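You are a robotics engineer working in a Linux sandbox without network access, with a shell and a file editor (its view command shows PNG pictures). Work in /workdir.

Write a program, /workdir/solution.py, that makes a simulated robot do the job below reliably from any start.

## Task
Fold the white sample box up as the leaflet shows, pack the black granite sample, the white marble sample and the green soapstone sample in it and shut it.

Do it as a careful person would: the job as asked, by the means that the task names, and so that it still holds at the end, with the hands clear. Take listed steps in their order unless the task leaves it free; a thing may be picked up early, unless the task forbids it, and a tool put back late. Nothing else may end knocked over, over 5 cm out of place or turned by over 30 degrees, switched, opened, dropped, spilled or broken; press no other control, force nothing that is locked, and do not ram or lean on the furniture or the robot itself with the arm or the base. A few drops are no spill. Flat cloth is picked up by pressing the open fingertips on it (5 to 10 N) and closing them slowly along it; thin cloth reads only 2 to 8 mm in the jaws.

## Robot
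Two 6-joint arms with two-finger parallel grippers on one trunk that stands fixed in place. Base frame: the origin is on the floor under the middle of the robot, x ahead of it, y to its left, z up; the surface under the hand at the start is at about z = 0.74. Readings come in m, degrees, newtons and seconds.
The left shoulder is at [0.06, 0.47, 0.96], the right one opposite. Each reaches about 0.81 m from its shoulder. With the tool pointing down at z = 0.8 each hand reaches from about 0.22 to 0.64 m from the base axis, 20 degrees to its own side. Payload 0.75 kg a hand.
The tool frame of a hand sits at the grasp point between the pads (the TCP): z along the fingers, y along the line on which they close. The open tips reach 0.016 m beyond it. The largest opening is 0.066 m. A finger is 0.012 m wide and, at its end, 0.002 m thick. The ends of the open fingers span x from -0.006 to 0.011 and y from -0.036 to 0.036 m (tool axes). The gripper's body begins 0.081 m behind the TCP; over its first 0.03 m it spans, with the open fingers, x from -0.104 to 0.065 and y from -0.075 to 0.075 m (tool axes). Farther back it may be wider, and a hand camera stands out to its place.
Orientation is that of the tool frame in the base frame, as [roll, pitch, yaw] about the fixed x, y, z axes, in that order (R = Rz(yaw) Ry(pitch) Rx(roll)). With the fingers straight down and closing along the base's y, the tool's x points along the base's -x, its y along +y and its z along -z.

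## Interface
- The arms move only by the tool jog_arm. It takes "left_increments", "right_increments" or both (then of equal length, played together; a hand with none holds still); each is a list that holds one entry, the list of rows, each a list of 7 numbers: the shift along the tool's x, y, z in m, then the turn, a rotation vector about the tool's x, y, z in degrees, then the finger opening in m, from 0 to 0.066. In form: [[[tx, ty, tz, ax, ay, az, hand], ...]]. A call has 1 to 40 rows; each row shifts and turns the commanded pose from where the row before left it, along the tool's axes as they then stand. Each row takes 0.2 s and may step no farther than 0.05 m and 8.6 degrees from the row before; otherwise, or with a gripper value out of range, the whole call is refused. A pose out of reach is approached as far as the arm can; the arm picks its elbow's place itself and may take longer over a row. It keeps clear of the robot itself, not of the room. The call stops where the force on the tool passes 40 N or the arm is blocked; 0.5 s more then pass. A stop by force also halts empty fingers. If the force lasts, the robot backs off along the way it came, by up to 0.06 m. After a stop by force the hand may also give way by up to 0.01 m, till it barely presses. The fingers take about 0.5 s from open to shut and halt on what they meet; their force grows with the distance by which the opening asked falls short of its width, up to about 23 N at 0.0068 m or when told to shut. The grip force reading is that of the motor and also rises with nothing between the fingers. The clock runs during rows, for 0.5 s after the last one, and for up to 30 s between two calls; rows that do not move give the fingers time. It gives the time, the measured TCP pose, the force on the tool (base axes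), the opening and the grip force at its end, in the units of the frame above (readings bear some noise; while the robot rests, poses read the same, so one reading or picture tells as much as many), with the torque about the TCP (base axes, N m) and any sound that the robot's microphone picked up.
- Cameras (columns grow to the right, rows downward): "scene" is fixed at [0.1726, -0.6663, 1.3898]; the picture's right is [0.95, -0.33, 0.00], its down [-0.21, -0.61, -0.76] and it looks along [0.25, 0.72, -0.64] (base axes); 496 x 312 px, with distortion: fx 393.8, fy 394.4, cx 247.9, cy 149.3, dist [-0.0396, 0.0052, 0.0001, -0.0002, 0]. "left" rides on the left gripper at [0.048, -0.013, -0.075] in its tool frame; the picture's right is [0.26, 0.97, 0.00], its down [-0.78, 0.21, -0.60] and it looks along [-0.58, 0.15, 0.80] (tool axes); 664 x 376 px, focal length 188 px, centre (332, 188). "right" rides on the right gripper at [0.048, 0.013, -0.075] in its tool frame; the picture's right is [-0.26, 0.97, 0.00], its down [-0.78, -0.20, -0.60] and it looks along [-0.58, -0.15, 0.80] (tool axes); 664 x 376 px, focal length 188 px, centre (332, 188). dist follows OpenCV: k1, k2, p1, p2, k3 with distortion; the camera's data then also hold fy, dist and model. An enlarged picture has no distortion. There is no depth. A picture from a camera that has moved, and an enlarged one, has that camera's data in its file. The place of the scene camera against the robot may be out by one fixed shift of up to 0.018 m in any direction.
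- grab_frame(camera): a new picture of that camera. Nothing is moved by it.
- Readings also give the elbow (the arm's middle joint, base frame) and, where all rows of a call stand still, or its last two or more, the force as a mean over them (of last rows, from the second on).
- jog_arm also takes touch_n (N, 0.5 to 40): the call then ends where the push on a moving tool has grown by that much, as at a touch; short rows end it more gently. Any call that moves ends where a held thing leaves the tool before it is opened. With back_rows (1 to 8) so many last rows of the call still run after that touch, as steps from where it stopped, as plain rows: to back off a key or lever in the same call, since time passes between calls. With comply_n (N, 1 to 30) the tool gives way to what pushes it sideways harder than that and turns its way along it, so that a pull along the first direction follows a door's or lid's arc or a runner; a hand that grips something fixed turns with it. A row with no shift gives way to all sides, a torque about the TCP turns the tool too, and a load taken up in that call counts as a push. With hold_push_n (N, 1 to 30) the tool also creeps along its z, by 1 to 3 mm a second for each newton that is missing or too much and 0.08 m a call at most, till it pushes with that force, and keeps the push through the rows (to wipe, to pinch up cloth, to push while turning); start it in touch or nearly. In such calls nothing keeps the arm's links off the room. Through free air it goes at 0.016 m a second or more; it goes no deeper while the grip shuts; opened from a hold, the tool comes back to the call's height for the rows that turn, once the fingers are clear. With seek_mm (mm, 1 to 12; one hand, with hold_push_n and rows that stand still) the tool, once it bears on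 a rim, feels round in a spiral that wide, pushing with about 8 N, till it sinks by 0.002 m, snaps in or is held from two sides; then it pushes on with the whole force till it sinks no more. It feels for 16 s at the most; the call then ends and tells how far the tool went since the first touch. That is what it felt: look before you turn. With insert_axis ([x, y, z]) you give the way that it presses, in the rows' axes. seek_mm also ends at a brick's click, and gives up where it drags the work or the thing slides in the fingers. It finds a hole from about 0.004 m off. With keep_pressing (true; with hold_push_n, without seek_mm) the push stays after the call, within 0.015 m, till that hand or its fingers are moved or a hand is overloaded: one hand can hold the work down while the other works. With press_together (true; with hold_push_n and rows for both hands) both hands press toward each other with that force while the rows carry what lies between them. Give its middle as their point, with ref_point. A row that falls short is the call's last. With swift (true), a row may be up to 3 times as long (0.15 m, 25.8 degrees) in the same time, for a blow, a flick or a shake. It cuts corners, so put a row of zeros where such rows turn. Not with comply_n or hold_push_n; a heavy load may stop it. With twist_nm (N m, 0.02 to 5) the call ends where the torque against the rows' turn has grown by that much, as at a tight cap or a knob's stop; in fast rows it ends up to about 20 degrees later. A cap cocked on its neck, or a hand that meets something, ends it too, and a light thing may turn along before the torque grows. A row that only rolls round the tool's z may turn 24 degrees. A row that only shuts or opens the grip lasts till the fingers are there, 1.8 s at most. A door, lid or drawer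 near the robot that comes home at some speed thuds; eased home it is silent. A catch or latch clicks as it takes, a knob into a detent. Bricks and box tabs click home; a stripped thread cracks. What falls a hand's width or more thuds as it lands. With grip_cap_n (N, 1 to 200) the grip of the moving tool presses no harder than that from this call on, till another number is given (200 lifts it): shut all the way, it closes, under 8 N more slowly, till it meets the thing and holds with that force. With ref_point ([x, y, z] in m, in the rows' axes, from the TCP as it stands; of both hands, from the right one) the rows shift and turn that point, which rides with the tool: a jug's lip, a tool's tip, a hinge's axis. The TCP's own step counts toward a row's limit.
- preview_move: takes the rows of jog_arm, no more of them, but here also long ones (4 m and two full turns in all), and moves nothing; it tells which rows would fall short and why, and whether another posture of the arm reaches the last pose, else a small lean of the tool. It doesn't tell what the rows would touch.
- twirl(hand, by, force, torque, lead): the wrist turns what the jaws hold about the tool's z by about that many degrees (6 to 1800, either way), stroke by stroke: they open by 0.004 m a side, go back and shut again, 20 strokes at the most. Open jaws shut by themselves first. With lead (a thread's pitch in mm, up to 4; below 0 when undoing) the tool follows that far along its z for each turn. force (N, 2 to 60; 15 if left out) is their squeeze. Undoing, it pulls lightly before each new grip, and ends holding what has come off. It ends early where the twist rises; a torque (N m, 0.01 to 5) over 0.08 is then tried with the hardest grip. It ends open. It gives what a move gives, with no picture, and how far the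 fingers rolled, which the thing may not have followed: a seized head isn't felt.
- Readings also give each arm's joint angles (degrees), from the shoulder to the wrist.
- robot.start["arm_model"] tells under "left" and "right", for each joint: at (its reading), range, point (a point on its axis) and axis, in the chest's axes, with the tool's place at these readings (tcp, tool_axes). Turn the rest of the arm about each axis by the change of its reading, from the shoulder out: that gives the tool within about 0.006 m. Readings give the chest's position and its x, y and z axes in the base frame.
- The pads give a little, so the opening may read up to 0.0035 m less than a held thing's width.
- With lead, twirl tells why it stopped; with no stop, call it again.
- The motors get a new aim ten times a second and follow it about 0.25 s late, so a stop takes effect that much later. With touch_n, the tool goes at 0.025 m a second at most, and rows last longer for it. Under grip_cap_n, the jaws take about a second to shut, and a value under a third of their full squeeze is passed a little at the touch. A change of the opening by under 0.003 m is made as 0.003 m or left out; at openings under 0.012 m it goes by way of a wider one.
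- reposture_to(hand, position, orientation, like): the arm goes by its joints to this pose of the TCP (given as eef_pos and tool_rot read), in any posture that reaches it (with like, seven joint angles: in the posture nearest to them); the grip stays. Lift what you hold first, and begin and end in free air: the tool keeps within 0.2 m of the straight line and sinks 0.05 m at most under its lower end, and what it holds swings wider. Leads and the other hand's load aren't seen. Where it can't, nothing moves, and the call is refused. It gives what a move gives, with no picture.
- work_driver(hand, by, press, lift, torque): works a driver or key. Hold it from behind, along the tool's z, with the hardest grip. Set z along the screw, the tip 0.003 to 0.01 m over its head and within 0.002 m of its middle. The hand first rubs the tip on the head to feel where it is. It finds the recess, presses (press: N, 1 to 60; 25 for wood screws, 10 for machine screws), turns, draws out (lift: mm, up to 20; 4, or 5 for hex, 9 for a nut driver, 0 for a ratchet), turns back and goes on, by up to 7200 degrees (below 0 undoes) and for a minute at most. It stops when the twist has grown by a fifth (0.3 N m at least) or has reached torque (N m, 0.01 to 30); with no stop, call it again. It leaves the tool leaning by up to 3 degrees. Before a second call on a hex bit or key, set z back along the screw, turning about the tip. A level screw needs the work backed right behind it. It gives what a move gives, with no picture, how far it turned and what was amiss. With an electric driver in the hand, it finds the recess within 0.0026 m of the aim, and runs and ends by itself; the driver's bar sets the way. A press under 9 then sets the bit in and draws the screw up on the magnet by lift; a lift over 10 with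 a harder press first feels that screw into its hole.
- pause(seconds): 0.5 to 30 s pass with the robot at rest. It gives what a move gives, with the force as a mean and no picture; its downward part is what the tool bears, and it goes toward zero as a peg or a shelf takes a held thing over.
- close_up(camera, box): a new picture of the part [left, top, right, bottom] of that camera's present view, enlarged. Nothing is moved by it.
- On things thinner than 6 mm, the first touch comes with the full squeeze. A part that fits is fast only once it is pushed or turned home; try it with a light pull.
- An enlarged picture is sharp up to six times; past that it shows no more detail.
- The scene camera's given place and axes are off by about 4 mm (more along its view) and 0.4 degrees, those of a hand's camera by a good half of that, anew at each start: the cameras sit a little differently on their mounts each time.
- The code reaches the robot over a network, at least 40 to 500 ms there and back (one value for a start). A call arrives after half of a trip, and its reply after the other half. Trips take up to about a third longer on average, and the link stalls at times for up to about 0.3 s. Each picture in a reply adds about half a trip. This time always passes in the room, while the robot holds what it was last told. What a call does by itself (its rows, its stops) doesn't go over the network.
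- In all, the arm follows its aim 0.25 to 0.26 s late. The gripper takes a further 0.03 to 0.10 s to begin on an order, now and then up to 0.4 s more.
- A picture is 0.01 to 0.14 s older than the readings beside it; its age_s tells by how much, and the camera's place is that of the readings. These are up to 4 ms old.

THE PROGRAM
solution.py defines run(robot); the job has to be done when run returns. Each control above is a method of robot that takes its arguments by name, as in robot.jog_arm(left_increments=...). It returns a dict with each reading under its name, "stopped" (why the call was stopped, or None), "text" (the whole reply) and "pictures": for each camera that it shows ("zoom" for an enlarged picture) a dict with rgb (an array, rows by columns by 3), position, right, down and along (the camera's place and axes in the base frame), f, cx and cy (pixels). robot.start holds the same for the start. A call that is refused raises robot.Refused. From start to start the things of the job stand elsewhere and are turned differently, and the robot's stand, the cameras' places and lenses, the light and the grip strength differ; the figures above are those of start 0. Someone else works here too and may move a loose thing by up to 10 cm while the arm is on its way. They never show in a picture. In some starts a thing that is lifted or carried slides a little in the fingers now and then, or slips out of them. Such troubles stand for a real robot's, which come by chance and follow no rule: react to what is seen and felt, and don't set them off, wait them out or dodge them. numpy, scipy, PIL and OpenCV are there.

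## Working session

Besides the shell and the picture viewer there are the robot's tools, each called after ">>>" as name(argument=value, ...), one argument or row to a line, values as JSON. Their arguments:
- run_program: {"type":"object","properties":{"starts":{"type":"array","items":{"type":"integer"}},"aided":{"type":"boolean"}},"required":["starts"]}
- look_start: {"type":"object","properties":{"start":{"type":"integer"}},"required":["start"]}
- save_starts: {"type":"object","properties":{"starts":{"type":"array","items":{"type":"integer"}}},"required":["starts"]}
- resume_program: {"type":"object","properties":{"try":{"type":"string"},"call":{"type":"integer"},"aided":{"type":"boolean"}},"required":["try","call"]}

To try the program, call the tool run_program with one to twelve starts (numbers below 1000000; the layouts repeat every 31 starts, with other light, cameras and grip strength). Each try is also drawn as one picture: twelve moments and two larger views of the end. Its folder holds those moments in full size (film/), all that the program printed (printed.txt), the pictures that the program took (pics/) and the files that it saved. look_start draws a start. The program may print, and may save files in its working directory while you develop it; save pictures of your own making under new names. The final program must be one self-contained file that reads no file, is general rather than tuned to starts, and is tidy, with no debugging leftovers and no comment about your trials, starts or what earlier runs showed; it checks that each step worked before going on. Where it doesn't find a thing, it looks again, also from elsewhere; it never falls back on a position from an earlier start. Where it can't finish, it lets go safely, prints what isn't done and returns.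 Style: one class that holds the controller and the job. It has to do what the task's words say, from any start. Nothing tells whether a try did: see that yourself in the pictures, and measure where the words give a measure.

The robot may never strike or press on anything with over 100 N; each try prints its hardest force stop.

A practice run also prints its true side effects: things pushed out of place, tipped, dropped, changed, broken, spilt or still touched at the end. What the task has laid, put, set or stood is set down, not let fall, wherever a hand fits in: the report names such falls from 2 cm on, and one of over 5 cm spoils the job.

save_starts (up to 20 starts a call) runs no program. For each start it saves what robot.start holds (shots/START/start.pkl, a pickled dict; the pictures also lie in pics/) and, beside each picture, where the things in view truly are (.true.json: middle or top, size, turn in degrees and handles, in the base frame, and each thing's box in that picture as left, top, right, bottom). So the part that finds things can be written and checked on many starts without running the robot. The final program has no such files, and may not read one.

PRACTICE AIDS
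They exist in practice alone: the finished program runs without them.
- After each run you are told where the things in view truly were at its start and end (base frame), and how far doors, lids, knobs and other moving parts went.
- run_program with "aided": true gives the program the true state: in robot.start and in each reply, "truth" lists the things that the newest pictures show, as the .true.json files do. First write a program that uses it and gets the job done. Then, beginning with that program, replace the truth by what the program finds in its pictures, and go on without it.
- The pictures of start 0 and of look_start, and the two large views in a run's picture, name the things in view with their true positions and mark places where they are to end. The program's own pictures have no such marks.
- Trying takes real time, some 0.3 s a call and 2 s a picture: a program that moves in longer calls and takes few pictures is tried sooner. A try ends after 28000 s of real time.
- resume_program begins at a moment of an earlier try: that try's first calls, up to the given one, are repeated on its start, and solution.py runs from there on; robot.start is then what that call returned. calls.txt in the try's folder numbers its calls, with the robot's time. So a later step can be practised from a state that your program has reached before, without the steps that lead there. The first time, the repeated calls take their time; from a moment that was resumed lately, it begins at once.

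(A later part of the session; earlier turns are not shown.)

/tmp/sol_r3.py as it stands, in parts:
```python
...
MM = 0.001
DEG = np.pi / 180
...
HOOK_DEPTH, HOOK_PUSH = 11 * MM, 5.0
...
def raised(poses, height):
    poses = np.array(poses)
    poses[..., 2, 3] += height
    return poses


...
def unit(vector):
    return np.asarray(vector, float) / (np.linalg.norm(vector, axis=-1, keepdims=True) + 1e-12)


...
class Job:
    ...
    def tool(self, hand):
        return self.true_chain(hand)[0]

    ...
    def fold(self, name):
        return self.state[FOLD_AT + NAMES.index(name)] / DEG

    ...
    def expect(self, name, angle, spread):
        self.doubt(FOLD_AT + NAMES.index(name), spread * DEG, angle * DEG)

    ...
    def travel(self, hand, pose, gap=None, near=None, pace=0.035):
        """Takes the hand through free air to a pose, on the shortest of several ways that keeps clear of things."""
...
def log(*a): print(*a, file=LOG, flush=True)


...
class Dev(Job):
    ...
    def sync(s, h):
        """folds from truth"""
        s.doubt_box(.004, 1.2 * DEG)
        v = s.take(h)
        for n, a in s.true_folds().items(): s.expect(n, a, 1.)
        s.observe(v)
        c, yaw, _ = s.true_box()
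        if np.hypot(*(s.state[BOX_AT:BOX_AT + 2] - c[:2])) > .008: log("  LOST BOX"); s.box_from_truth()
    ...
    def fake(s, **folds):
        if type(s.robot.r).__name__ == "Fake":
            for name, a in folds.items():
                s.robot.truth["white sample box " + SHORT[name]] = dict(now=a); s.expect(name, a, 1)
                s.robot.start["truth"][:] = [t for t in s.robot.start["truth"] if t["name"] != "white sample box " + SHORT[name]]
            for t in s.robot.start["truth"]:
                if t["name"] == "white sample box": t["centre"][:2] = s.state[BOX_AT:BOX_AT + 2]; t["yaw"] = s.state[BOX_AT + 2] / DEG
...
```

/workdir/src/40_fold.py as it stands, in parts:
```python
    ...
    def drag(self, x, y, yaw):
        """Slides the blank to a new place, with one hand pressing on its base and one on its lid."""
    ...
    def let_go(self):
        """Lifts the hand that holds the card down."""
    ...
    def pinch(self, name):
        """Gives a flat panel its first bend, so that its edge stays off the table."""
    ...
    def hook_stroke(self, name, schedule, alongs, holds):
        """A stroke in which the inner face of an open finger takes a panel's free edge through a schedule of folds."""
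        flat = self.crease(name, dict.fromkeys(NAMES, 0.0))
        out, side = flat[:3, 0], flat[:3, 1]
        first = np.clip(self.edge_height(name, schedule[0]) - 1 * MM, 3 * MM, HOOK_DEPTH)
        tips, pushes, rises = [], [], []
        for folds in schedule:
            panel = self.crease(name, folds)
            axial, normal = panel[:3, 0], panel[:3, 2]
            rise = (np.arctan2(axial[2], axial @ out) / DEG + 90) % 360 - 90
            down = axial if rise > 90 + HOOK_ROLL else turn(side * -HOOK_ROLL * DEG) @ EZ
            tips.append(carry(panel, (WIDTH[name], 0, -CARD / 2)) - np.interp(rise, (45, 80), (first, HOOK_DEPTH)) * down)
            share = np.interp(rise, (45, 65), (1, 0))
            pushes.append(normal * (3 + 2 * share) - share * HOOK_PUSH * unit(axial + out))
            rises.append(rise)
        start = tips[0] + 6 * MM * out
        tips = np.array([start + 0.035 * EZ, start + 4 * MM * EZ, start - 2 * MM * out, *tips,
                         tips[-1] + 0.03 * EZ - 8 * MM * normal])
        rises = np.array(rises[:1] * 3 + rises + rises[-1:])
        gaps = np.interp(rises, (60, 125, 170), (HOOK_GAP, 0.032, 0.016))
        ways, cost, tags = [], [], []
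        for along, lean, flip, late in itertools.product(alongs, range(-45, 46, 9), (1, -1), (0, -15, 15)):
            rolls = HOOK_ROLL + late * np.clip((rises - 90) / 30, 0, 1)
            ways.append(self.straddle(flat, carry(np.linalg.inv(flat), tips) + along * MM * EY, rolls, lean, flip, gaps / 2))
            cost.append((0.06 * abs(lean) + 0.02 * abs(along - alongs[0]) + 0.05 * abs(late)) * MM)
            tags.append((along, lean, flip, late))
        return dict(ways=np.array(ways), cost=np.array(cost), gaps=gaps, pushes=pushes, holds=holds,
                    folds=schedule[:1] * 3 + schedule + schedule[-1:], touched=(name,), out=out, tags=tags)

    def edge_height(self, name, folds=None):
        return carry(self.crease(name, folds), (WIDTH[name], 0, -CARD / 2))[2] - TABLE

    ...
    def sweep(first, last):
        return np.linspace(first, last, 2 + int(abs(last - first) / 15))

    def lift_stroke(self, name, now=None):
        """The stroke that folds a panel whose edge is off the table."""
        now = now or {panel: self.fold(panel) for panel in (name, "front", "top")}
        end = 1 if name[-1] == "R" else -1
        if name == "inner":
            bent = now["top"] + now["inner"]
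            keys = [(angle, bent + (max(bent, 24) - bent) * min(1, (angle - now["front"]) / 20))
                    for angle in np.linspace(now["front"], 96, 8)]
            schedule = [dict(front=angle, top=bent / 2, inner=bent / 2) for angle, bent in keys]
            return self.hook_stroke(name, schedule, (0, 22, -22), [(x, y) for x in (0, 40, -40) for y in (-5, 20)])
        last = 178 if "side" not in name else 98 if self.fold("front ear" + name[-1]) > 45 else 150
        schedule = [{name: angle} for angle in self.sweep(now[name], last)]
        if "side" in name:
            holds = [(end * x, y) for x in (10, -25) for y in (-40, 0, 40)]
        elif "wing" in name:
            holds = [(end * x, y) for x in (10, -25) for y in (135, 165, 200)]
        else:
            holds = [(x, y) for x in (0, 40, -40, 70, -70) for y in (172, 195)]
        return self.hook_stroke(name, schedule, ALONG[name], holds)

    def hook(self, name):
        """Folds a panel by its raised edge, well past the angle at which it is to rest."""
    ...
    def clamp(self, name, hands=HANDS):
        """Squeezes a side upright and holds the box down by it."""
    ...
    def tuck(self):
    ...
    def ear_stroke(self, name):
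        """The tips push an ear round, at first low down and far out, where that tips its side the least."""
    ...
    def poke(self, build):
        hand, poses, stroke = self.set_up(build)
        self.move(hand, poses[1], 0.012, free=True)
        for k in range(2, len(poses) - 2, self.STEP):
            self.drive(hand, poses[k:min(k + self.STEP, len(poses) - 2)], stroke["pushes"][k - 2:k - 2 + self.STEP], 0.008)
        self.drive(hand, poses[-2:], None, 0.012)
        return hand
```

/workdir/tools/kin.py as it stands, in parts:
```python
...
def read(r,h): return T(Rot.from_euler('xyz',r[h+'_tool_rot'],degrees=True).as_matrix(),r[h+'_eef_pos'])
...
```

```bash
cd /workdir && cat src/20_see.py src/30_plan.py
```

```text
    # ---------------------------------------------------------------- the model of the box

    @staticmethod
    def model_edges(spacing=4 * MM):
        """Points on the blank's cut edges: panel number, place, outward direction, and whether wood lies beyond."""
        found = []

        def add(name, a, b, outward, wide):
            count = max(1, int(np.linalg.norm(b - a) / spacing))
            for share in (np.arange(count) + 0.5) / count:
                found.append((NAMES.index(name), *(a + share * (b - a)), 0, *outward, 0, wide))

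        for name, (_, _, _, outline, uncut) in PANELS.items():
            corners = np.array(outline) * MM
            following = np.roll(corners, -1, 0)
            sense = np.sign(np.sum(corners[:, 0] * following[:, 1] - corners[:, 1] * following[:, 0]))
            for k, (a, b) in enumerate(zip(corners, following)):
                if k not in uncut:
                    along = unit(b - a)
                    slit = name in ("front", "back") or ("ear" in name and k == 4)
                    add(name, a, b, sense * np.array([along[1], -along[0]]), not slit)
        for s in (1, -1):
            for y, outward in ((SLOT[2], 1), (SLOT[3], -1)):
                add("base", np.array([s * SLOT[0], y]) * MM, np.array([s * SLOT[1], y]) * MM, (0, outward), False)
        found = np.array(found)
        return found[:, 0].astype(int), found[:, 1:4], found[:, 4:7], found[:, 7] > 0

    def box(self):
        """The frame of the box: the middle of its base, on the table."""
        x, y, yaw = self.state[BOX_AT:BOX_AT + 3]
        return frame(turn(EZ * yaw), (x, y, TABLE))

    def fold(self, name):
        return self.state[FOLD_AT + NAMES.index(name)] / DEG

    def panel_poses(self, folds=None):
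        """For each panel, the pose that takes the flat blank's coordinates to the room. folds overrides angles."""
        poses = {}
        for name, (parent, pivot, axis, _, _) in PANELS.items():
            if parent is None:
                poses[name] = self.box()
            else:
                angle = (folds or {}).get(name, self.fold(name))
                axes, pivot = turn(np.r_[axis, 0] * angle * DEG), np.r_[np.array(pivot) * MM, CARD / 2]
                poses[name] = poses[parent] @ frame(axes, pivot - axes @ pivot)
        return poses

    def doubt(self, index, spread, value=None):
        """Forgets what is known of one estimated quantity."""
        self.cov[index], self.cov[:, index] = 0, 0
        self.cov[index, index] = spread ** 2
        if value is not None:
            self.state[index] = value

    def doubt_box(self, shift, yaw):
        for k, spread in enumerate((shift, shift, yaw)):
            self.cov[BOX_AT + k, BOX_AT + k] += spread ** 2

    def expect(self, name, angle, spread):
        self.doubt(FOLD_AT + NAMES.index(name), spread * DEG, angle * DEG)

    # ---------------------------------------------------------------- the cameras

    def take(self, camera):
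        """A picture, with the channels that the searches use."""
        return self.prepare(camera, self.robot.grab_frame(camera=camera)["pictures"][camera])

    def prepare(self, camera, picture):
        rgb = cv2.GaussianBlur(picture["rgb"].astype("f4"), (0, 0), 0.7)
        bright = np.percentile(rgb.max(2), 90)
        dark = cv2.morphologyEx((rgb.max(2) < 0.3 * bright).astype("u1"), cv2.MORPH_OPEN, np.ones((7, 7), "u1"))
        view = dict(picture, camera=camera, smooth=rgb, blue=rgb[..., 2] / bright, grey=rgb.mean(2) / bright,
                    warmth=(rgb[..., 0] - rgb[..., 2]) / (rgb[..., 0] + rgb[..., 2] + 10),
                    masked=cv2.dilate(dark, np.ones((7, 7), "u1")))
        if camera in HANDS:
            view["joints"], view["gap"] = self.joints[camera].copy(), self.opening(camera)
        return view

    def mount(self, hand):
        own = self.state[ARM_AT[hand]:]
        shift, axes = MOUNT[hand]
        return frame(turn(np.array(axes) * DEG) @ turn(own[9:12]), np.array(shift) * MM + own[6:9])

    def camera(self, view):
        """The camera's pose, and its twist (velocity at the origin, rate of turn) for each estimated quantity."""
        twists = np.zeros((STATE_SIZE, 6))

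        def spin(index, axes, point):
            twists[index:index + len(axes)] = np.c_[np.cross(point, axes), axes]

        if view["camera"] == "scene":
            own = self.state[SCENE_AT:]
            axes = Rotation.from_matrix(np.c_[view["right"], view["down"], view["along"]]).as_matrix()
            pose = frame(turn(own[3:6]) @ axes, view["position"] + own[:3])
            twists[SCENE_AT:SCENE_AT + 3, :3] = np.eye(3)
            spin(SCENE_AT + 3, np.eye(3), pose[:3, 3])
            return pose, twists
        hand, shake = view["camera"], self.state[SHAKE_AT:SHAKE_AT + 6]
        at = ARM_AT[hand]
        tool, points, axes = self.true_chain(hand, view["joints"])
        tool = frame(turn(shake[3:]) @ tool[:3, :3], tool[:3, 3] + shake[:3])
        pose = tool @ self.mount(hand)
        spin(at, axes, points)
        twists[at + 6:at + 9, :3] = tool[:3, :3].T
        spin(at + 9, pose[:3, :3].T, pose[:3, 3])
        twists[at + 12:at + 15, :3] = twists[SHAKE_AT:SHAKE_AT + 3, :3] = np.eye(3)
        spin(SHAKE_AT + 3, np.eye(3), tool[:3, 3])
        return pose, twists

    @staticmethod
    def project(view, pose, points):
        """Pixels and depths of points."""
        local = (np.asarray(points) - pose[:3, 3]) @ pose[:3, :3]
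        flat = local[..., :2] / np.maximum(local[..., 2:], 1e-3)
        if view.get("dist") is not None:
            square = np.minimum(np.sum(flat ** 2, -1, keepdims=True), 2.0)
            flat = flat * (1 + view["dist"][0] * square + view["dist"][1] * square ** 2)
        return flat * (view["f"], view.get("fy", view["f"])) + (view["cx"] - 0.5, view["cy"] - 0.5), local[..., 2]

    def across(self, view, pose, points, along, outward):
        """Pixels of edge points, the edge's outward normal in the picture, and how a shift in the room moves it."""
        pixels, depth = self.project(view, pose, points)
        slope = np.stack([self.project(view, pose, points + 1e-4 * e)[0] - pixels for e in np.eye(3)], -1) / 1e-4
        tangent = unit(np.einsum("nij,nj->ni", slope, along))
        normal = np.c_[tangent[:, 1], -tangent[:, 0]]
        normal *= np.sign(np.einsum("ni,nij,nj->n", normal, slope, outward))[:, None]
        size = np.array(view["grey"].shape[::-1])
        inside = (depth > 0.02) & (pixels > 3).all(1) & (pixels < size - 4).all(1)
        return pixels, normal, np.einsum("ni,nij->nj", normal, slope), inside

    def hidden(self, eye, points, poses):
        """Which points lie behind a panel, as seen from the eye."""
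        behind = np.zeros(len(points), bool)
        for name, pose in poses.items():
            back = np.linalg.inv(pose)
            start, ends = carry(back, eye) - EZ * CARD / 2, carry(back, points) - EZ * CARD / 2
            crossing = (start[2] * ends[:, 2] < 0) & (np.abs(ends[:, 2]) > 0.6 * CARD)
            hit = start[:2] + (ends[crossing, :2] - start[:2]) * (start[2] / (start[2] - ends[crossing, 2:]))
            behind[crossing] |= self.outside_by(name, hit) < 2 * MM
        return behind

    @staticmethod
    def outside_by(name, points):
        """How far points in a panel's plane lie outside its convex outline; below zero inside."""
        corners = cv2.convexHull(np.array(PANELS[name][3], "f4"))[:, 0] * MM
        along = unit(np.roll(corners, -1, 0) - corners)
        normals = np.c_[along[:, 1], -along[:, 0]]
        return (points @ normals.T - np.sum(corners * normals, 1)).max(-1)

    def box_points(self, view, folds=None, visible_only=True):
        """The cut edges on the faces that the camera sees: pixels, normals, derivatives by the state, and which show."""
        owner, flat, outward, _ = self.edges
        pose, twists = self.camera(view)
        poses = self.panel_poses(folds)
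        stack = np.array([poses[name] for name in NAMES])
        axes, origin = stack[owner, :3, :3], stack[owner, :3, 3]
        points = np.einsum("nij,nj->ni", axes, flat + EZ * CARD / 2) + origin
        facing = np.sum(unit(pose[:3, 3] - points) * axes[:, :, 2], 1)
        points += axes[:, :, 2] * np.sign(facing)[:, None] * CARD / 2
        outward = np.einsum("nij,nj->ni", axes, outward)
        pixels, normal, slope, shows = self.across(view, pose, points, np.cross(outward, axes[:, :, 2]), outward)
        shows &= np.abs(facing) > 0.12
        if visible_only:
            shows[shows] = ~self.hidden(pose[:3, 3], points[shows], poses)
        wrench = np.c_[slope, np.cross(points, slope)]
        jacobian = -wrench @ twists.T
        jacobian[:, BOX_AT:BOX_AT + 2] = slope[:, :2]
        jacobian[:, BOX_AT + 2] = wrench @ np.r_[np.cross(poses["base"][:3, 3], EZ), EZ]
        moves = np.eye(len(NAMES), dtype=bool)
        for k, name in enumerate(NAMES[1:], 1):
            parent, pivot, axis = PANELS[name][:3]
            moves[k] |= moves[NAMES.index(parent)]
            axis, pivot = poses[name][:3, :3] @ np.r_[axis, 0], carry(poses[name], np.r_[np.array(pivot) * MM, CARD / 2])
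            jacobian[:, FOLD_AT + k] = wrench @ np.r_[np.cross(pivot, axis), axis]
        jacobian[:, FOLD_AT:] *= moves[owner]
        return pixels, normal, jacobian, shows

    def finger_points(self, view):
        """As box_points, for the outline of the two open fingertips in their own hand's picture."""
        hand = view["camera"]
        points, along, outward = [], [], []
        for s in (1, -1):
            near, far = np.array([9.0, s * 500 * view["gap"], 16]), np.array([-0.6, s * 500 * view["gap"], 16])
            for a, b, out in ((near, far, EZ), (far, far + (-8.8, s * 2.4, -25), -EX),
                              (near + (0, s * 2.5, 0), near + (5.3, s * 12.6, -25), EX + s * EY)):
                for share in np.linspace(0.2, 0.8, 6):
                    points.append((a + share * (b - a)) * MM)
                    along.append(unit(b - a))
                    outward.append(out)
        points, pose = np.array(points), self.mount(hand)
        pixels, normal, slope, shows = self.across(view, pose, points, np.array(along), np.array(outward, float))
        jacobian = np.zeros((len(points), STATE_SIZE))
        at = ARM_AT[hand]
        jacobian[:, at + 6:at + 9] = -slope
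        jacobian[:, at + 9:at + 12] = -np.cross(points - pose[:3, 3], slope) @ pose[:3, :3]
        return pixels, normal, jacobian, shows

    @staticmethod
    def strongest_step(image, mask, pixels, normal, reach, width, least):
        """Along each normal, where the image falls most steeply within reach: offsets, and which are clear."""
        pitch = 1.0 if reach.max() > 8 else 0.5
        offsets = np.arange(-np.ceil(reach.max()) - 3, np.ceil(reach.max()) + 3.01, pitch)
        grid = pixels[:, None] + normal[:, None] * offsets[None, :, None]
        drop = sample(image, grid - normal[:, None] * width / 2) - sample(image, grid + normal[:, None] * width / 2)
        if mask is not None:
            drop *= sample(mask, grid) == 0
        peak = np.zeros_like(drop)
        peak[:, 1:-1] = drop[:, 1:-1] * ((drop[:, 1:-1] >= drop[:, :-2]) & (drop[:, 1:-1] >= drop[:, 2:]))
        peak *= np.abs(offsets) <= reach[:, None]
        best = np.clip((peak * np.exp(-0.5 * (offsets / reach[:, None]) ** 2)).argmax(1), 1, len(offsets) - 2)
        a, b, c = (drop[np.arange(len(best)), best + k] for k in (-1, 0, 1))
        clear = (peak[np.arange(len(best)), best] > least) & (a > 0) & (c > 0)
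        return offsets[best] + pitch * np.clip(0.5 * (a - c) / (a - 2 * b + c - 1e-9), -1, 1), clear

    def adjust(self, view, model, measure, limits):
        """Fits the estimate to the edges of a picture, from coarse to fine. Returns which show and which fit."""
        prior, cov = self.state.copy(), self.cov
        fitting = shows = None
        gain = np.zeros_like(cov)
        for limit in limits:
            pixels, normal, jacobian, shows = model(view)
            reach = np.clip(2.5 + 3 * np.sqrt(np.sum(jacobian @ cov * jacobian, 1)), 0, limit)
            fitting = np.zeros(len(shows), bool)
            if not shows.any():
                break
            used = np.flatnonzero(shows)
            offset, clear = measure(view, used, pixels[used], normal[used], reach[used])
            used, offset = used[clear], offset[clear]
            jacobian, scale = jacobian[used], np.maximum(reach[used] / 4, 0.7)
            target = offset + jacobian @ (self.state - prior)
            error = offset / 2
            for _ in range(5):
                weight = 1 / (1 + (error / scale) ** 2) / np.maximum(scale, 1.0) ** 2
                information = jacobian.T @ (jacobian * weight[:, None])
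                gain = np.linalg.solve(np.eye(STATE_SIZE) + cov @ information, cov)
                change = gain @ (jacobian.T @ (weight * target))
                error = target - jacobian @ change
            self.state = prior + change
            fitting[used] = np.abs(error) < 1.2
        if fitting.any():
            self.cov = (gain + gain.T) / 2
        return shows, fitting

    def measure_card(self, view, used, pixels, normal, reach):
        fine = self.strongest_step(view["blue"], view["masked"], pixels, normal, np.minimum(reach, 8), 1.0, 0.035)
        if reach.max() <= 8:
            return fine
        offset, clear = self.strongest_step(-view["warmth"], view["masked"], pixels, normal, reach, 4.0, 0.08)
        return np.where(reach > 8, offset, fine[0]), np.where(reach > 8, clear & self.edges[3][used], fine[1])

    def measure_fingers(self, view, _, pixels, normal, reach):
        return self.strongest_step(-view["grey"], None, pixels, normal, reach, 1.0, 0.08)

    def observe(self, view):
        """Corrects the arm, the box and its folds by one picture. Returns which edge points show and which fit."""
        hand = view["camera"]
        for k in range(6):
            self.doubt(SHAKE_AT + k, 0.4 * MM if k < 3 else 0.12 * DEG, 0.0)
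        if hand in HANDS:
            travel = np.linalg.norm((view["joints"] - self.seen_at[hand]) * (1, 1, 1, 1, 1, 0.3))
            joints = np.arange(6) + ARM_AT[hand]
            self.cov[joints, joints] += (0.1 * DEG) ** 2 * min(travel, 1.5)
            self.seen_at[hand] = view["joints"]
        shows, fitting = self.adjust(view, self.box_points, self.measure_card, (40, 28, 18, 12, 8, 5, 3, 3))
        shows &= sample(view["masked"], self.box_points(view, visible_only=False)[0][None])[0] == 0
        return shows, fitting

    # ---------------------------------------------------------------- room for the hands

    @staticmethod
    def hand_corners(gap):
        """Points on the outline of a hand, in its tool frame."""
        blocks = [corner for block in HAND_BLOCKS for corner in itertools.product(
            *(np.linspace(low, high, 2 + (high - low) // 60) for low, high in zip(*block)))]
        fingers = [(4.5 + sx * width, sy * (gap / 2 / MM + y), 16 - back) for back, width, thick in FINGER
                   for sx in (1, -1) for sy in (1, -1) for y in (0, thick)]
        return np.array(blocks + fingers) * MM

    @staticmethod
    def hand_distance(points, gap, spare=0.0):
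        """How far points given in the tool frame lie outside the hand; the last stretch of the fingers is spared."""
        x, y, z = (points[..., k] / np.float32(MM) for k in range(3))
        back, aside = 16 - z, np.abs(y) - gap / 2 / MM
        distance = np.maximum.reduce([spare / MM - back, back - 92, -aside, aside - 25, (aside - 2 - 0.42 * back) * 0.92,
                                      np.abs(x - 4.5) - 30, (np.abs(x - 4.5) - 5 - 0.36 * back) * 0.94])
        for low, high in HAND_BLOCKS:
            np.minimum(distance, np.maximum.reduce([low[0] - x, x - high[0], low[1] - y, y - high[1],
                                                    low[2] - z, z - high[2]]), out=distance)
        return distance * MM

    def arm_points(self, hand, pose=None, gap=None):
        """Points on a hand and its forearm, as it stands or in a pose."""
        q = self.joints[hand] if pose is None else self.readings_for(hand, pose)[0]
        pose, points, _ = self.true_chain(hand, q)
        corners = self.hand_corners(self.gap[hand] if gap is None else gap)
        ring = np.vstack([np.eye(3), -np.eye(3)]) * 0.03
        forearm = [points[3] + share * (points[2] - points[3]) + ring for share in (0, 0.15, 0.3, 0.5, 0.75)]
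        return np.vstack([carry(pose, corners)] + forearm)

    def card_points(self, folds=None, without=()):
        """Points on the stones and on the panels that stand off the table."""
        poses = self.panel_poses(folds)
        points = np.vstack([carry(poses[name], self.skin[name]) for name in NAMES if name not in without]
                           + [carry(pose, self.skin["stone"]) for pose in self.stones.values()])
        return points[points[:, 2] > TABLE + 6 * MM]

    @staticmethod
    def model_skin():
        """For each panel, points in its middle plane: close together on its outline, sparse inside."""
        skin = {"stone": np.mgrid[-1:1:8j, -1:1:6j, 1:1:1j].reshape(3, -1).T * STONE / 2}
        for name, (_, _, _, outline, _) in PANELS.items():
            corners = np.array(outline)
            rim = [np.linspace(a, b, int(np.linalg.norm(b - a) / 8) + 1, endpoint=False)
                   for a, b in zip(corners, np.roll(corners, -1, 0))]
            low, high = corners.min(0), corners.max(0)
            grid = np.mgrid[low[0] + 11:high[0] - 5:15, low[1] + 11:high[1] - 5:15].reshape(2, -1).T
            flat = np.vstack(rim + [grid[Job.outside_by(name, grid * MM) < 0]])
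            skin[name] = np.c_[flat * MM, np.full(len(flat), CARD / 2)]
        return skin

    def room(self, hand, poses, gap, near=(), far=(), spare=0.0, reach=True):
        """The clearance of a hand in each of many poses, less the margin that each kind of obstacle calls for.

        near are points of things that the hand works among, far are points of things to stay well clear of.
        """
        corners = self.hand_corners(gap)
        corners = corners[corners[:, 2] < -0.02] @ poses[:, :3, :3].transpose(0, 2, 1) + poses[:, None, :3, 3]
        room = np.minimum(corners[..., 2].min(1) - TABLE - 8 * MM,
                          np.maximum(corners[..., 0] - BODY_FRONT, corners[..., 2] - BODY_TOP).min(1))
        if self.leaflet is not None:
            local = carry(np.linalg.inv(self.leaflet), corners)
            outside = np.maximum.reduce([local[..., 2], np.abs(local[..., 0]) - 0.21, local[..., 1] - 0.3])
            room = np.minimum(room, outside.min(1) - 12 * MM)
        if reach:
            room = np.minimum(room, 0.2 * (self.readings_for(hand, poses)[1] - 2 * DEG))
        for points, margin, skip in ((near, 2.5 * MM, spare), (far, 15 * MM, 0.0)):
            alive = np.flatnonzero(room > -10 * MM)
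            if len(points) and len(alive):
                low, high = poses[alive, :3, 3].min(0) - 0.24, poses[alive, :3, 3].max(0) + 0.24
                points = points[((points > low) & (points < high)).all(1)].astype("f4")
                for part in np.array_split(alive, 1 + len(alive) * len(points) // 200000):
                    local = (points - poses[part, None, :3, 3].astype("f4")) @ poses[part, :3, :3].astype("f4")
                    room[part] = np.minimum(room[part], self.hand_distance(local, gap, skip).min(1, initial=1) - margin)
        return room

    @staticmethod
    def attitudes(most=60, pitch=10, rolls=12):
        """Tool orientations that lean up to so many degrees from straight down."""
        leans = [(a, b, 0) for a in range(-most, most + 1, pitch) for b in range(-most, most + 1, pitch)
                 if np.hypot(a, b) <= most + 1]
        spins = Rotation.from_rotvec(np.outer(np.arange(rolls) * 2 * np.pi / rolls, EZ)).as_matrix()
        axes = Rotation.from_rotvec(np.array(leans) * DEG).as_matrix()[:, None] @ spins @ np.diag([-1.0, 1, -1])
        return axes.reshape(-1, 3, 3)

    @staticmethod
    def poses_at(point, axes, local=TIP):
        """Tool poses with these axes that have the tool's point local at a point of the room."""
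        origin = point - (axes @ local[..., None])[..., 0]
        poses = np.zeros(origin.shape[:-1] + (4, 4))
        poses[..., :3, :3], poses[..., :3, 3], poses[..., 3, 3] = axes, origin, 1
        return poses

    def spot(self, x, y, z):
        """A point of the box's frame, given in mm, in the room."""
        return carry(self.box(), np.array([x, y, z]) * MM)

    def place(self, point, down, closing, local=TIP):
        """The tool's pose with its point local at a point of the box's frame (mm), along and closing as given there."""
        z = unit(down)
        y = unit(closing - z * (z @ closing))
        axes = np.c_[np.cross(y, z), y, z]
        return self.box() @ frame(axes, np.array(point) * MM - axes @ local)

    def others(self, hand):
        """Points on the other arm."""
        return self.arm_points(OTHER[hand])

    def joint_path(self, hand, poses, pace):
        """Joint readings, one per row, from where the arm is sent now through some poses, straight in the joints."""
        stops = np.vstack([self.goal[hand], self.readings_for(hand, np.array(poses))[0]])
        path = []
        for a, b in zip(stops, stops[1:]):
            shift = np.linalg.norm(self.chain(hand, a)[0][:3, 3] - self.chain(hand, b)[0][:3, 3])
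            count = int(np.ceil(max(shift / pace, np.abs(b - a).max() / (7 * DEG), 1e-3)))
            path += [a + (b - a) * (k + 1) / count for k in range(count)]
        before = path[-2] if len(path) > 1 else stops[0]
        return path[:-1] + [before + share * (path[-1] - before) for share in (0.6, 0.9, 1.0)]

    def travel(self, hand, pose, gap=None, near=None, pace=0.035):
        """Takes the hand through free air to a pose, on the shortest of several ways that keeps clear of things."""
        near = self.card_points() if near is None else near
        here, best = self.true_chain(hand, self.goal[hand])[0], None
        gap = self.gap[hand] if gap is None else gap

        def backed(start, rise, back):
            return frame(start[:3, :3], start[:3, 3] + rise * EZ - back * start[:3, 2])

        ways = [[]] + [[backed(here, *leave), backed(pose, *come)] for size in (0.03, 0.07, 0.12, 0.18)
                       for leave in ((size, 0), (0, size)) for come in ((size, 0), (0, size))]
        for way in ways:
            if self.readings_for(hand, np.array(way + [pose]))[1].min() < 0:
                continue
            path = self.joint_path(hand, way + [pose], 0.012)
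            poses = np.array([self.true_chain(hand, q)[0] for q in path])
            tips = poses[:, :3, 3] + poses[:, :3, :3] @ TIP
            room = np.minimum(self.room(hand, poses, max(gap, self.gap[hand]), near, self.others(hand), reach=False),
                              tips[:, 2] - TABLE - CARD)
            from_ends = np.minimum(np.linalg.norm(tips - tips[0], axis=1), np.linalg.norm(tips - tips[-1], axis=1))
            worst = (room - np.minimum(min(room[0], room[-1], 0) - 1 * MM + 0.3 * from_ends, 12 * MM)).min()
            if best is None or worst > best[0]:
                best = worst, way
            if worst >= 0:
                break
        if best is None:
            raise Trouble(f"the {hand} hand cannot reach where it is needed")
        before = self.joints[hand]
        points = [(q, np.zeros(6), gap) for q in self.joint_path(hand, best[1] + [pose], pace)]
        done = self.play({hand: self.rows_for(hand, points)})
        if done:
            self.learn_friction(hand, before)
        return done
```

```bash
cd /workdir && cat tools/dev.py tools/x7.py tools/b.py tools/fake.py; ls runs/035_start26 runs/035_start26/pics
```

```text
import pickle
np.set_printoptions(precision=1, suppress=True, linewidth=200)
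SHORT = {"front": "front wall", "top": "wall top", "inner": "inner wall", "back": "back wall", "lid": "lid", "flap": "lid flap"}
for _e, _w in (("R", "right"), ("L", "left")):
    SHORT.update({"side" + _e: _w + " side", "front ear" + _e: _w + " front ear", "back ear" + _e: _w + " back ear", "wing" + _e: _w + " lid wing"})


LOG = open("log.txt", "w")
def log(*a): print(*a, file=LOG, flush=True)


class Spy:
    def __init__(s, robot):
        s.r, s.start, s.Refused, s.n, s.truth, s.job, s.last = robot, robot.start, robot.Refused, 0, {}, None, {}
        s.rec = []; s.keep(robot.start)
    def keep(s, r):
        s.fresh = set()
        for t in r.get("truth") or []:
            s.truth[t["name"]] = t; s.fresh.add(t["name"])
        if "t" in r: s.t = r["t"]
    def __getattr__(s, name):
        def call(**k):
            r = getattr(s.r, name)(**k); s.n += 1; s.keep(r)
            import sys
            f, who = sys._getframe(1), []
            while f and len(who) < 2:
                if f.f_code.co_name not in ("play", "move_both", "take", "run", "<module>", "<dictcomp>", "<listcomp>"): who.append((f.f_code.co_name, f.f_lineno))
                f = f.f_back
            o = f"{s.n} t{s.t:.0f} " + (f"{who[1][0]}:{who[1][1]} {who[0][0]}" if len(who) > 1 else "")
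            j = s.job
            for h in HANDS:
                if h + "_increments" in k and j is not None:
                    back = np.linalg.inv(j.box()); q = j.solve(h, j.read_pose(r, h))[0]
                    tip = carry(back @ j.true_chain(h, q)[0], TIP); want = carry(back @ j.true_chain(h, j.goal[h])[0], TIP)
                    s.rec.append(dict(n=s.n, h=h, q=q, cmd=j.solve(h, j.command[h])[0], goal=j.goal[h].copy(), load=j.load[h].copy(), head=j.heading[h].copy(), band=j.band[h].copy(), F=r[h + "_wrist_force"], M=r[h + "_moment"], stopped=r["stopped"], gap=r[h + "_finger_gap"], grip=r[h + "_grip_force"]))
                    fm = lambda v: ",".join("%.0f" % x for x in v)
                    o += f" {h[0].upper()} tip {fm(tip / MM)} miss {fm((tip - want) / MM)} F {fm(back[:3, :3] @ r[h + '_wrist_force'])} g{r[h + '_finger_gap'] / MM:.1f}"
            if "camera" in k: o += " " + k["camera"]
            now = {n: s.truth["white sample box " + w]["now"] for n, w in SHORT.items() if "white sample box " + w in s.fresh}
            o += "".join(f" {n}={v:.1f}" for n, v in now.items() if abs(v - s.last.get(n, 0)) > .8)
            s.last.update({n: v for n, v in now.items() if abs(v - s.last.get(n, 0)) > .8})
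            b = s.truth.get("white sample box")
            if b and (b["centre"][:2], b["yaw"], b["tilt"]) != s.last.get("box"):
                s.last["box"] = (b["centre"][:2], b["yaw"], b["tilt"]); o += f" box {b['centre'][0] * 1e3:.0f},{b['centre'][1] * 1e3:.0f},{b['yaw'] % 360:.0f}" + (f" tilt{b['tilt']}" if b["tilt"] else "")
            extra = [l for l in r["text"].split("\n") if l and l != "taken" and not l.startswith(("left_", "right_", "chest", "t:", "stops so far", "left joints", "right joints"))]
            log(o, ("!! " + " | ".join(extra)[:200]) if extra else "")
            return r
        return call


class Dev(Job):
    def __init__(s, robot):
        s.views, s.marks = [], {}
        super().__init__(Spy(robot)); s.robot.job = s
    def true_folds(s):
        return {n: s.robot.truth["white sample box " + w]["now"] for n, w in SHORT.items() if "white sample box " + w in s.robot.fresh}
    def true_box(s):
        b = s.robot.truth.get("white sample box")
        return b and (b["centre"], b["yaw"], b["tilt"])
    def box_from_truth(s):
        c, yaw, _ = s.true_box()
        s.doubt(BOX_AT, .002, c[0]); s.doubt(BOX_AT + 1, .002, c[1]); s.doubt(BOX_AT + 2, .6 * DEG, yaw * DEG)
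    def sync(s, h):
        """folds from truth"""
        s.doubt_box(.004, 1.2 * DEG)
        v = s.take(h)
        for n, a in s.true_folds().items(): s.expect(n, a, 1.)
        s.observe(v)
        c, yaw, _ = s.true_box()
        if np.hypot(*(s.state[BOX_AT:BOX_AT + 2] - c[:2])) > .008: log("  LOST BOX"); s.box_from_truth()
    def take(s, camera):
        v = super().take(camera)
        s.views.append(dict(n=s.robot.n, view={k: v[k] for k in v if k not in ("smooth", "blue", "grey", "warmth", "masked")}, state=s.state.copy(), cov=s.cov.copy(), truth=s.true_folds(), box=s.true_box(), joints=dict(s.joints), gaps={h: s.opening(h) for h in HANDS}))
        return v
    def say(s, tag, h=None):
        o = f"{s.robot.n} t{s.robot.t:.0f} {tag}"
        if h:
            back = np.linalg.inv(s.box()); want = s.true_chain(h, s.goal[h])[0]
            o += f" tip {carry(back @ s.tool(h), TIP) / MM} miss {back[:3, :3] @ s.miss(h, want) / MM} F {(back[:3, :3] @ s.force(h)).round()} g {s.opening(h) / MM:.1f}"
        print(o, {k: v for k, v in s.true_folds().items() if abs(v) > .5}, s.true_box() if s.true_box() != getattr(s, "lastbox", 0) else "")
        s.lastbox = s.true_box()
    def mark(s, name):
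        keep = {k: v for k, v in s.__dict__.items() if k not in ("robot", "views", "reply", "marks", "edges", "skin")}
        s.marks[name] = (s.robot.n, pickle.dumps(keep)); print("MARK", name, s.robot.n)
    def dump(s):
        keep = {k: v for k, v in s.__dict__.items() if k not in ("robot", "views", "reply", "marks")}
        pickle.dump(dict(start={k: v for k, v in s.robot.start.items()}, views=s.views, rec=s.robot.rec, keep=keep, marks=s.marks), open("log.pkl", "wb"))
    def look(s, h, pose=None):
        if pose is not None: s.travel(h, pose)
        v = s.take(h)
        if s.opening(h) > .06:
            a, b = s.adjust(v, s.finger_points, s.measure_fingers, (14, 8, 4, 3))
        a, b = s.observe(v)
    def cal(s):
        s.box_from_truth()
        for h in ("right", "left"):
            s.park(OTHER[h]); m = -MIRROR[h]
            for p, c in (((-.03, -.10 * m, .13), EX), ((-.06, -.04 * m, .07), EY)):
                p = carry(np.linalg.inv(s.box()), s.box()[:3, 3] + p) / MM
                s.look(h, s.auto(h, [p], OPEN, closing=c)(*p))
    def fake(s, **folds):
        if type(s.robot.r).__name__ == "Fake":
            for name, a in folds.items():
                s.robot.truth["white sample box " + SHORT[name]] = dict(now=a); s.expect(name, a, 1)
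                s.robot.start["truth"][:] = [t for t in s.robot.start["truth"] if t["name"] != "white sample box " + SHORT[name]]
            for t in s.robot.start["truth"]:
                if t["name"] == "white sample box": t["centre"][:2] = s.state[BOX_AT:BOX_AT + 2]; t["yaw"] = s.state[BOX_AT + 2] / DEG
    def observe(s, v):
        a, b = super().observe(v)
        log("   seen", a.sum(), b.sum(), s.state[BOX_AT:BOX_AT + 3] / (MM, MM, DEG), {n: round(s.fold(n)) for n in NAMES if abs(s.fold(n)) > 2})
        return a, b
    def auto(s, h, tips, gap=0, want=(0, 0, -1), closing=None, weight=.02, local=TIP, near=(), far=(), spare=0.):
        """best constant attitude for tips (box mm)"""
        axes = s.attitudes(70, 10, 12); R = s.box()[:3, :3]
        if closing is not None:
            z = axes[::12, :, 2]; c = R @ np.array(closing, float); y = unit(c - z * (z @ c)[:, None])
            axes = np.concatenate([np.stack([np.cross(k * y, z), k * y, z], -1) for k in (1, -1)])
        room = np.min([s.room(h, s.poses_at(s.spot(*p), axes, local), gap, near, far, spare) for p in tips], 0)
        q = s.readings_for(h, s.poses_at(s.spot(*tips[0]), axes, local))[0]
        score = np.minimum(room, .012) - weight * np.arccos(np.clip(axes[:, :, 2] @ R @ unit(want), -1, 1)) - .001 * np.abs(q[:, 5] - s.goal[h][5]) - (room < 0)
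        k = score.argmax(); log("  auto", h, "room %.0f" % (room[k] / MM), "z", (R.T @ axes[k][:, 2]) * 10, "y", (R.T @ axes[k][:, 1]) * 10)
        return lambda *p: s.poses_at(s.spot(*p), axes[k], local)


def run(robot):
    import base64, zlib
    if RESUME:
        job = Exp.__new__(Exp)
        job.__dict__.update(pickle.loads(zlib.decompress(base64.b64decode(RESUME[2]))))
        job.robot, job.views, job.marks, job.edges = Spy(robot), [], {}, job.model_edges()
        job.skin = job.model_skin()
        for k, v in dict(stones={}, holding=None).items(): job.__dict__.setdefault(k, v)
        job.robot.n, job.reply, job.robot.job = RESUME[1], robot.start, job
    else:
        job = Exp(robot)
    try:
        stages = job.STAGES[job.STAGES.index(RESUME[0]) + 1:] if RESUME else job.STAGES
        for name in stages:
            getattr(job, name)()
            job.note(job.robot.pause(seconds=.5)); job.mark(name)
    except Trouble as e:
        print("TROUBLE", e); log("TROUBLE", e)
    finally:
        job.dump()


class Exp(Dev):
    STAGES = ["cal", "moved", "sides", "more", "ears", "nudged", "wall", "tucked", "again"]
    STEP = 3
    def moved(s):
        s.drag(.405, .04, 172 * DEG); s.fake(); s.sync("left")
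    def stand(s, name, least):
        for attempt in range(4):
            log("==", name, s.edge_height(name) / MM)
            if s.fold("front" if name == "inner" else name) > least: break
            if s.edge_height(name) < .0065:
                h = s.pinch(name); s.fake(**{name: 13})
            else:
                h = s.hook(name); s.fake(**(dict(front=47, top=25, inner=25) if name == "inner" else {name: least + 10}))
            s.sync(h)
    def sides(s):
        s.stand("sideL", 62); s.stand("sideR", 62)
    def more(s):
        s.drag(.43, .06, 180 * DEG); s.fake(); s.sync("left")
    def ears(s):
        s.STEP = 2
        for n in ("front earR", "front earL", "back earL", "back earR"):
            h = s.poke(lambda: s.ear_stroke(n)); s.fake(**{n: 78}); s.sync(h)
    def nudged(s):
        s.STEP = 9
        s.expect("back earR", 83, 1)
        for n in ("sideR", "sideL"):
            if n == "sideL": s.drag(.40, .06, 178 * DEG); s.fake(); s.sync("left")
            h = s.hook(n); s.fake(**{n: 72}); s.sync(h)
    def wall(s):
        s.STEP = 2
        s.stand("inner", 40)
    def tucked(s):
        s.STEP = 1
        s.clamp("sideL"); s.let_go(); s.sync("left")
        s.clamp("sideR", ["right"]); s.expect("sideR", 90, 2)
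        h = s.tuck(); s.fake(front=90, top=90, inner=90); s.sync(h); s.let_go(); s.sync(h)
    def again(s):
        s.STEP = 1
        s.travel("left", raised(s.tool("left"), .04)); s.sync("left")
        s.clamp("sideR", ["right"]); s.expect("sideR", 90, 2); s.fake(front=66, top=48, inner=17)
        h = s.tuck(); s.fake(front=90, top=90, inner=90); s.sync(h); s.let_go(); s.sync(h)
    def wings(s):
        s.STEP = 3
        for n in ("wingL", "flap", "wingR"):
            if n == "wingR": s.drag(.46, .08, 180 * DEG); s.fake(); s.sync("left")
            try: s.stand(n, 80)
            except Trouble as e: log("TROUBLE", e)
"""b.py x2 [run mark]: builds solution.py for an experiment, optionally resuming after a marked stage."""
import sys,glob,pickle,zlib,base64,py_compile
src="".join(open(f).read() for f in sorted(glob.glob('/workdir/src/*.py')))
res=None
if len(sys.argv)>2:
    d=glob.glob(f'/workdir/runs/{int(sys.argv[2]):03d}_*')[0]
    n,b=pickle.load(open(d+'/log.pkl','rb'))['marks'][sys.argv[3]]
    res=(sys.argv[3],n,base64.b64encode(zlib.compress(b)).decode()); print('resume',d,'call',n)
open('/workdir/solution.py','w').write(src+open('/workdir/tools/dev.py').read()+open(f'/workdir/tools/{sys.argv[1]}.py').read()+f"\nRESUME = {res!r}\n")
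py_compile.compile('/workdir/solution.py',doraise=True)
"""A kinematic stand-in for dry runs: finds crashes and reach errors without the simulator."""
import sys,pickle,json,runpy,numpy as np
from scipy.spatial.transform import Rotation as R
class Fake:
    Refused=RuntimeError
    def __init__(s,n):
        s.start=pickle.load(open(f'/workdir/shots/{n}/start.pkl','rb'));T={}
        for c in ['scene','left','right']:
            for t in json.load(open(f'/workdir/shots/{n}/pics/000_{c}.true.json'))['things']: T[t['name']]=t
        s.start['truth']=list(T.values());s.r=dict(s.start);s.r['text']=''
    def jog_arm(s,**k):
        s.r=dict(s.r)
        for h in ('left','right'):
            if h+'_increments' in k:
                p=np.array(s.r[h+'_eef_pos']);q=R.from_euler('xyz',s.r[h+'_tool_rot'],degrees=True)
                for w in k[h+'_increments'][0]:
                    p=p+q.apply(w[:3]);q=q*R.from_rotvec(w[3:6],degrees=True);s.r[h+'_finger_gap']=w[6]
                s.r[h+'_eef_pos']=list(p);s.r[h+'_tool_rot']=list(q.as_euler('xyz',degrees=True));n=len(k[h+'_increments'][0])
        s.r['t']+=.7+.2*n
        return s.r
    def pause(s,**k): return s.r
    def grab_frame(s,camera):
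        p=dict(s.start['pictures'][camera]);p['rgb']=p['rgb']*0+128
        return dict(text='',pictures={camera:p},stopped=None)
    def close_up(s,camera,box): return dict(text='',pictures={'zoom':s.grab_frame(camera)['pictures'][camera]},stopped=None)
if __name__=='__main__':
    import os;os.chdir('/tmp');runpy.run_path('/workdir/solution.py')['run'](Fake(int(sys.argv[1])))
runs/035_start26:
calls.txt
film
film.png
log.pkl
log.txt
pics
printed.txt
solution.py

runs/035_start26/pics:
308_left.json
308_left.png
310_right.json
310_right.png
316_left.json
316_left.png
329_left.json
329_left.png
333_left.json
333_left.png
```

```bash
cd /workdir && python3 -c "
from PIL import Image
ims=[Image.open('runs/035_start26/pics/'+n+'.png').convert('RGB') for n in ['308_left','310_right','316_left','329_left']]
W,H=ims[0].size
o=Image.new('RGB',(2*W,2*H))
for i,m in enumerate(ims): o.paste(m,((i%2)*W,(i//2)*H))
o.save('view/m.png')"; ls view | head -30
```

```text
a.png
blank_top.png
m.png
m_left.png
m_right.png
```

View /workdir/view/m.png

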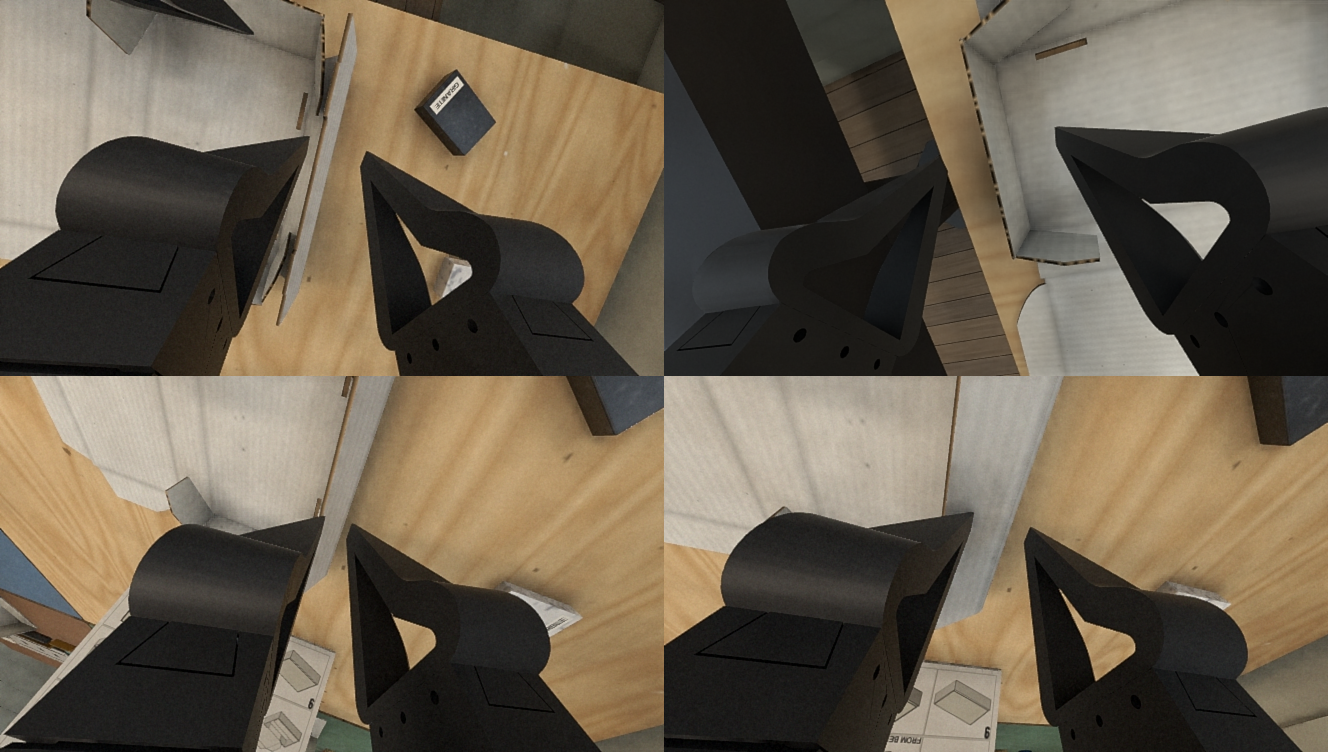

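```bash
cd /workdir && python3 - <<'E'
p='src/40_fold.py'; s=open(p).read()
s=s.replace("""        last = 178 if "side" not in name else 98 if self.fold("front ear" + name[-1]) > 45 else 150
        schedule = [{name: angle} for angle in self.sweep(now[name], last)]
        if "side" in name:
""","""        last = 98 if "side" in name and self.fold("front ear" + name[-1]) > 45 else 178
        schedule = [{name: angle} for angle in self.sweep(now[name], last)]
        if "side" in name:
            for folds in schedule[::-1] if last > 150 else ():
                folds.update(dict.fromkeys(("front ear" + name[-1], "back ear" + name[-1]),
                                           np.interp(folds[name], (138, 160, 178), (0, -65, -85))))
""")
s=s.replace("""            pushes.append(normal * (3 + 2 * share) - share * HOOK_PUSH * unit(axial + out))
""","""            push = np.interp(rise, (45, 65, 120, 165), (5, 3, 3, 14 if "side" in name else 6))
            pushes.append(normal * push - share * HOOK_PUSH * unit(axial + out))
""")
open(p,'w').write(s)
E
cat > tools/x8.py <<'E'


class Exp(Dev):
    STAGES = ["cal", "moved", "sides", "more", "ears", "wall", "tucked", "again"]
    STEP = 3
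    def moved(s):
        s.drag(.405, .04, 172 * DEG); s.fake(); s.sync("left")
    def stand(s, name, least):
        for attempt in range(4):
            log("==", name, s.edge_height(name) / MM)
            if s.fold("front" if name == "inner" else name) > least: break
            if s.edge_height(name) < .0065:
                h = s.pinch(name); s.fake(**{name: 13})
            else:
                h = s.hook(name); s.fake(**(dict(front=47, top=25, inner=25) if name == "inner" else {name: least + 10}))
                if "side" in name: s.fake(**{"front ear" + name[-1]: -40, "back ear" + name[-1]: -40})
            s.sync(h)
    def sides(s):
        s.STEP = 2
        s.stand("sideL", 78); s.stand("sideR", 78)
    def more(s):
        s.drag(.43, .06, 180 * DEG); s.fake(); s.sync("left")
    def ears(s):
        s.STEP = 2
        for n in ("front earR", "front earL", "back earL", "back earR"):
            h = s.poke(lambda: s.ear_stroke(n)); s.fake(**{n: 78}); s.sync(h)
    def wall(s):
        s.STEP = 2
        s.drag(.40, .06, 178 * DEG); s.fake(); s.sync("left")
        s.stand("inner", 40)
    def tucked(s):
        s.STEP = 1
        s.clamp("sideL"); s.let_go(); s.sync("left")
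        s.clamp("sideR", ["right"]); s.expect("sideR", 90, 2)
        h = s.tuck(); s.travel(h, raised(s.tool(h), .02)); s.fake(front=66, top=48, inner=17); s.sync(h)
    def again(s):
        s.STEP = 1
        h = s.tuck(); s.fake(front=90, top=90, inner=90); s.sync(h); s.let_go(); s.sync(h)
E
python3 tools/b.py x8 26 moved && time python3 tools/fake.py 26; grep -E "choose|TROUB" /tmp/log.txt | cut -c1-150
```

```text
resume /workdir/runs/026_start26 call 27
TROUBLE the hands have no room to work on the box
  choose right (-50, 24, -1, 0) room 8.1 False False
  choose right (0, 45, 1, 0) room -7.4 [ 25. -40.   3.] [-0.5  2.  -9.8]
TROUBLE the hands have no room to work on the box
real	0m2.512s
user	0m2.628s
sys	0m0.220s
```

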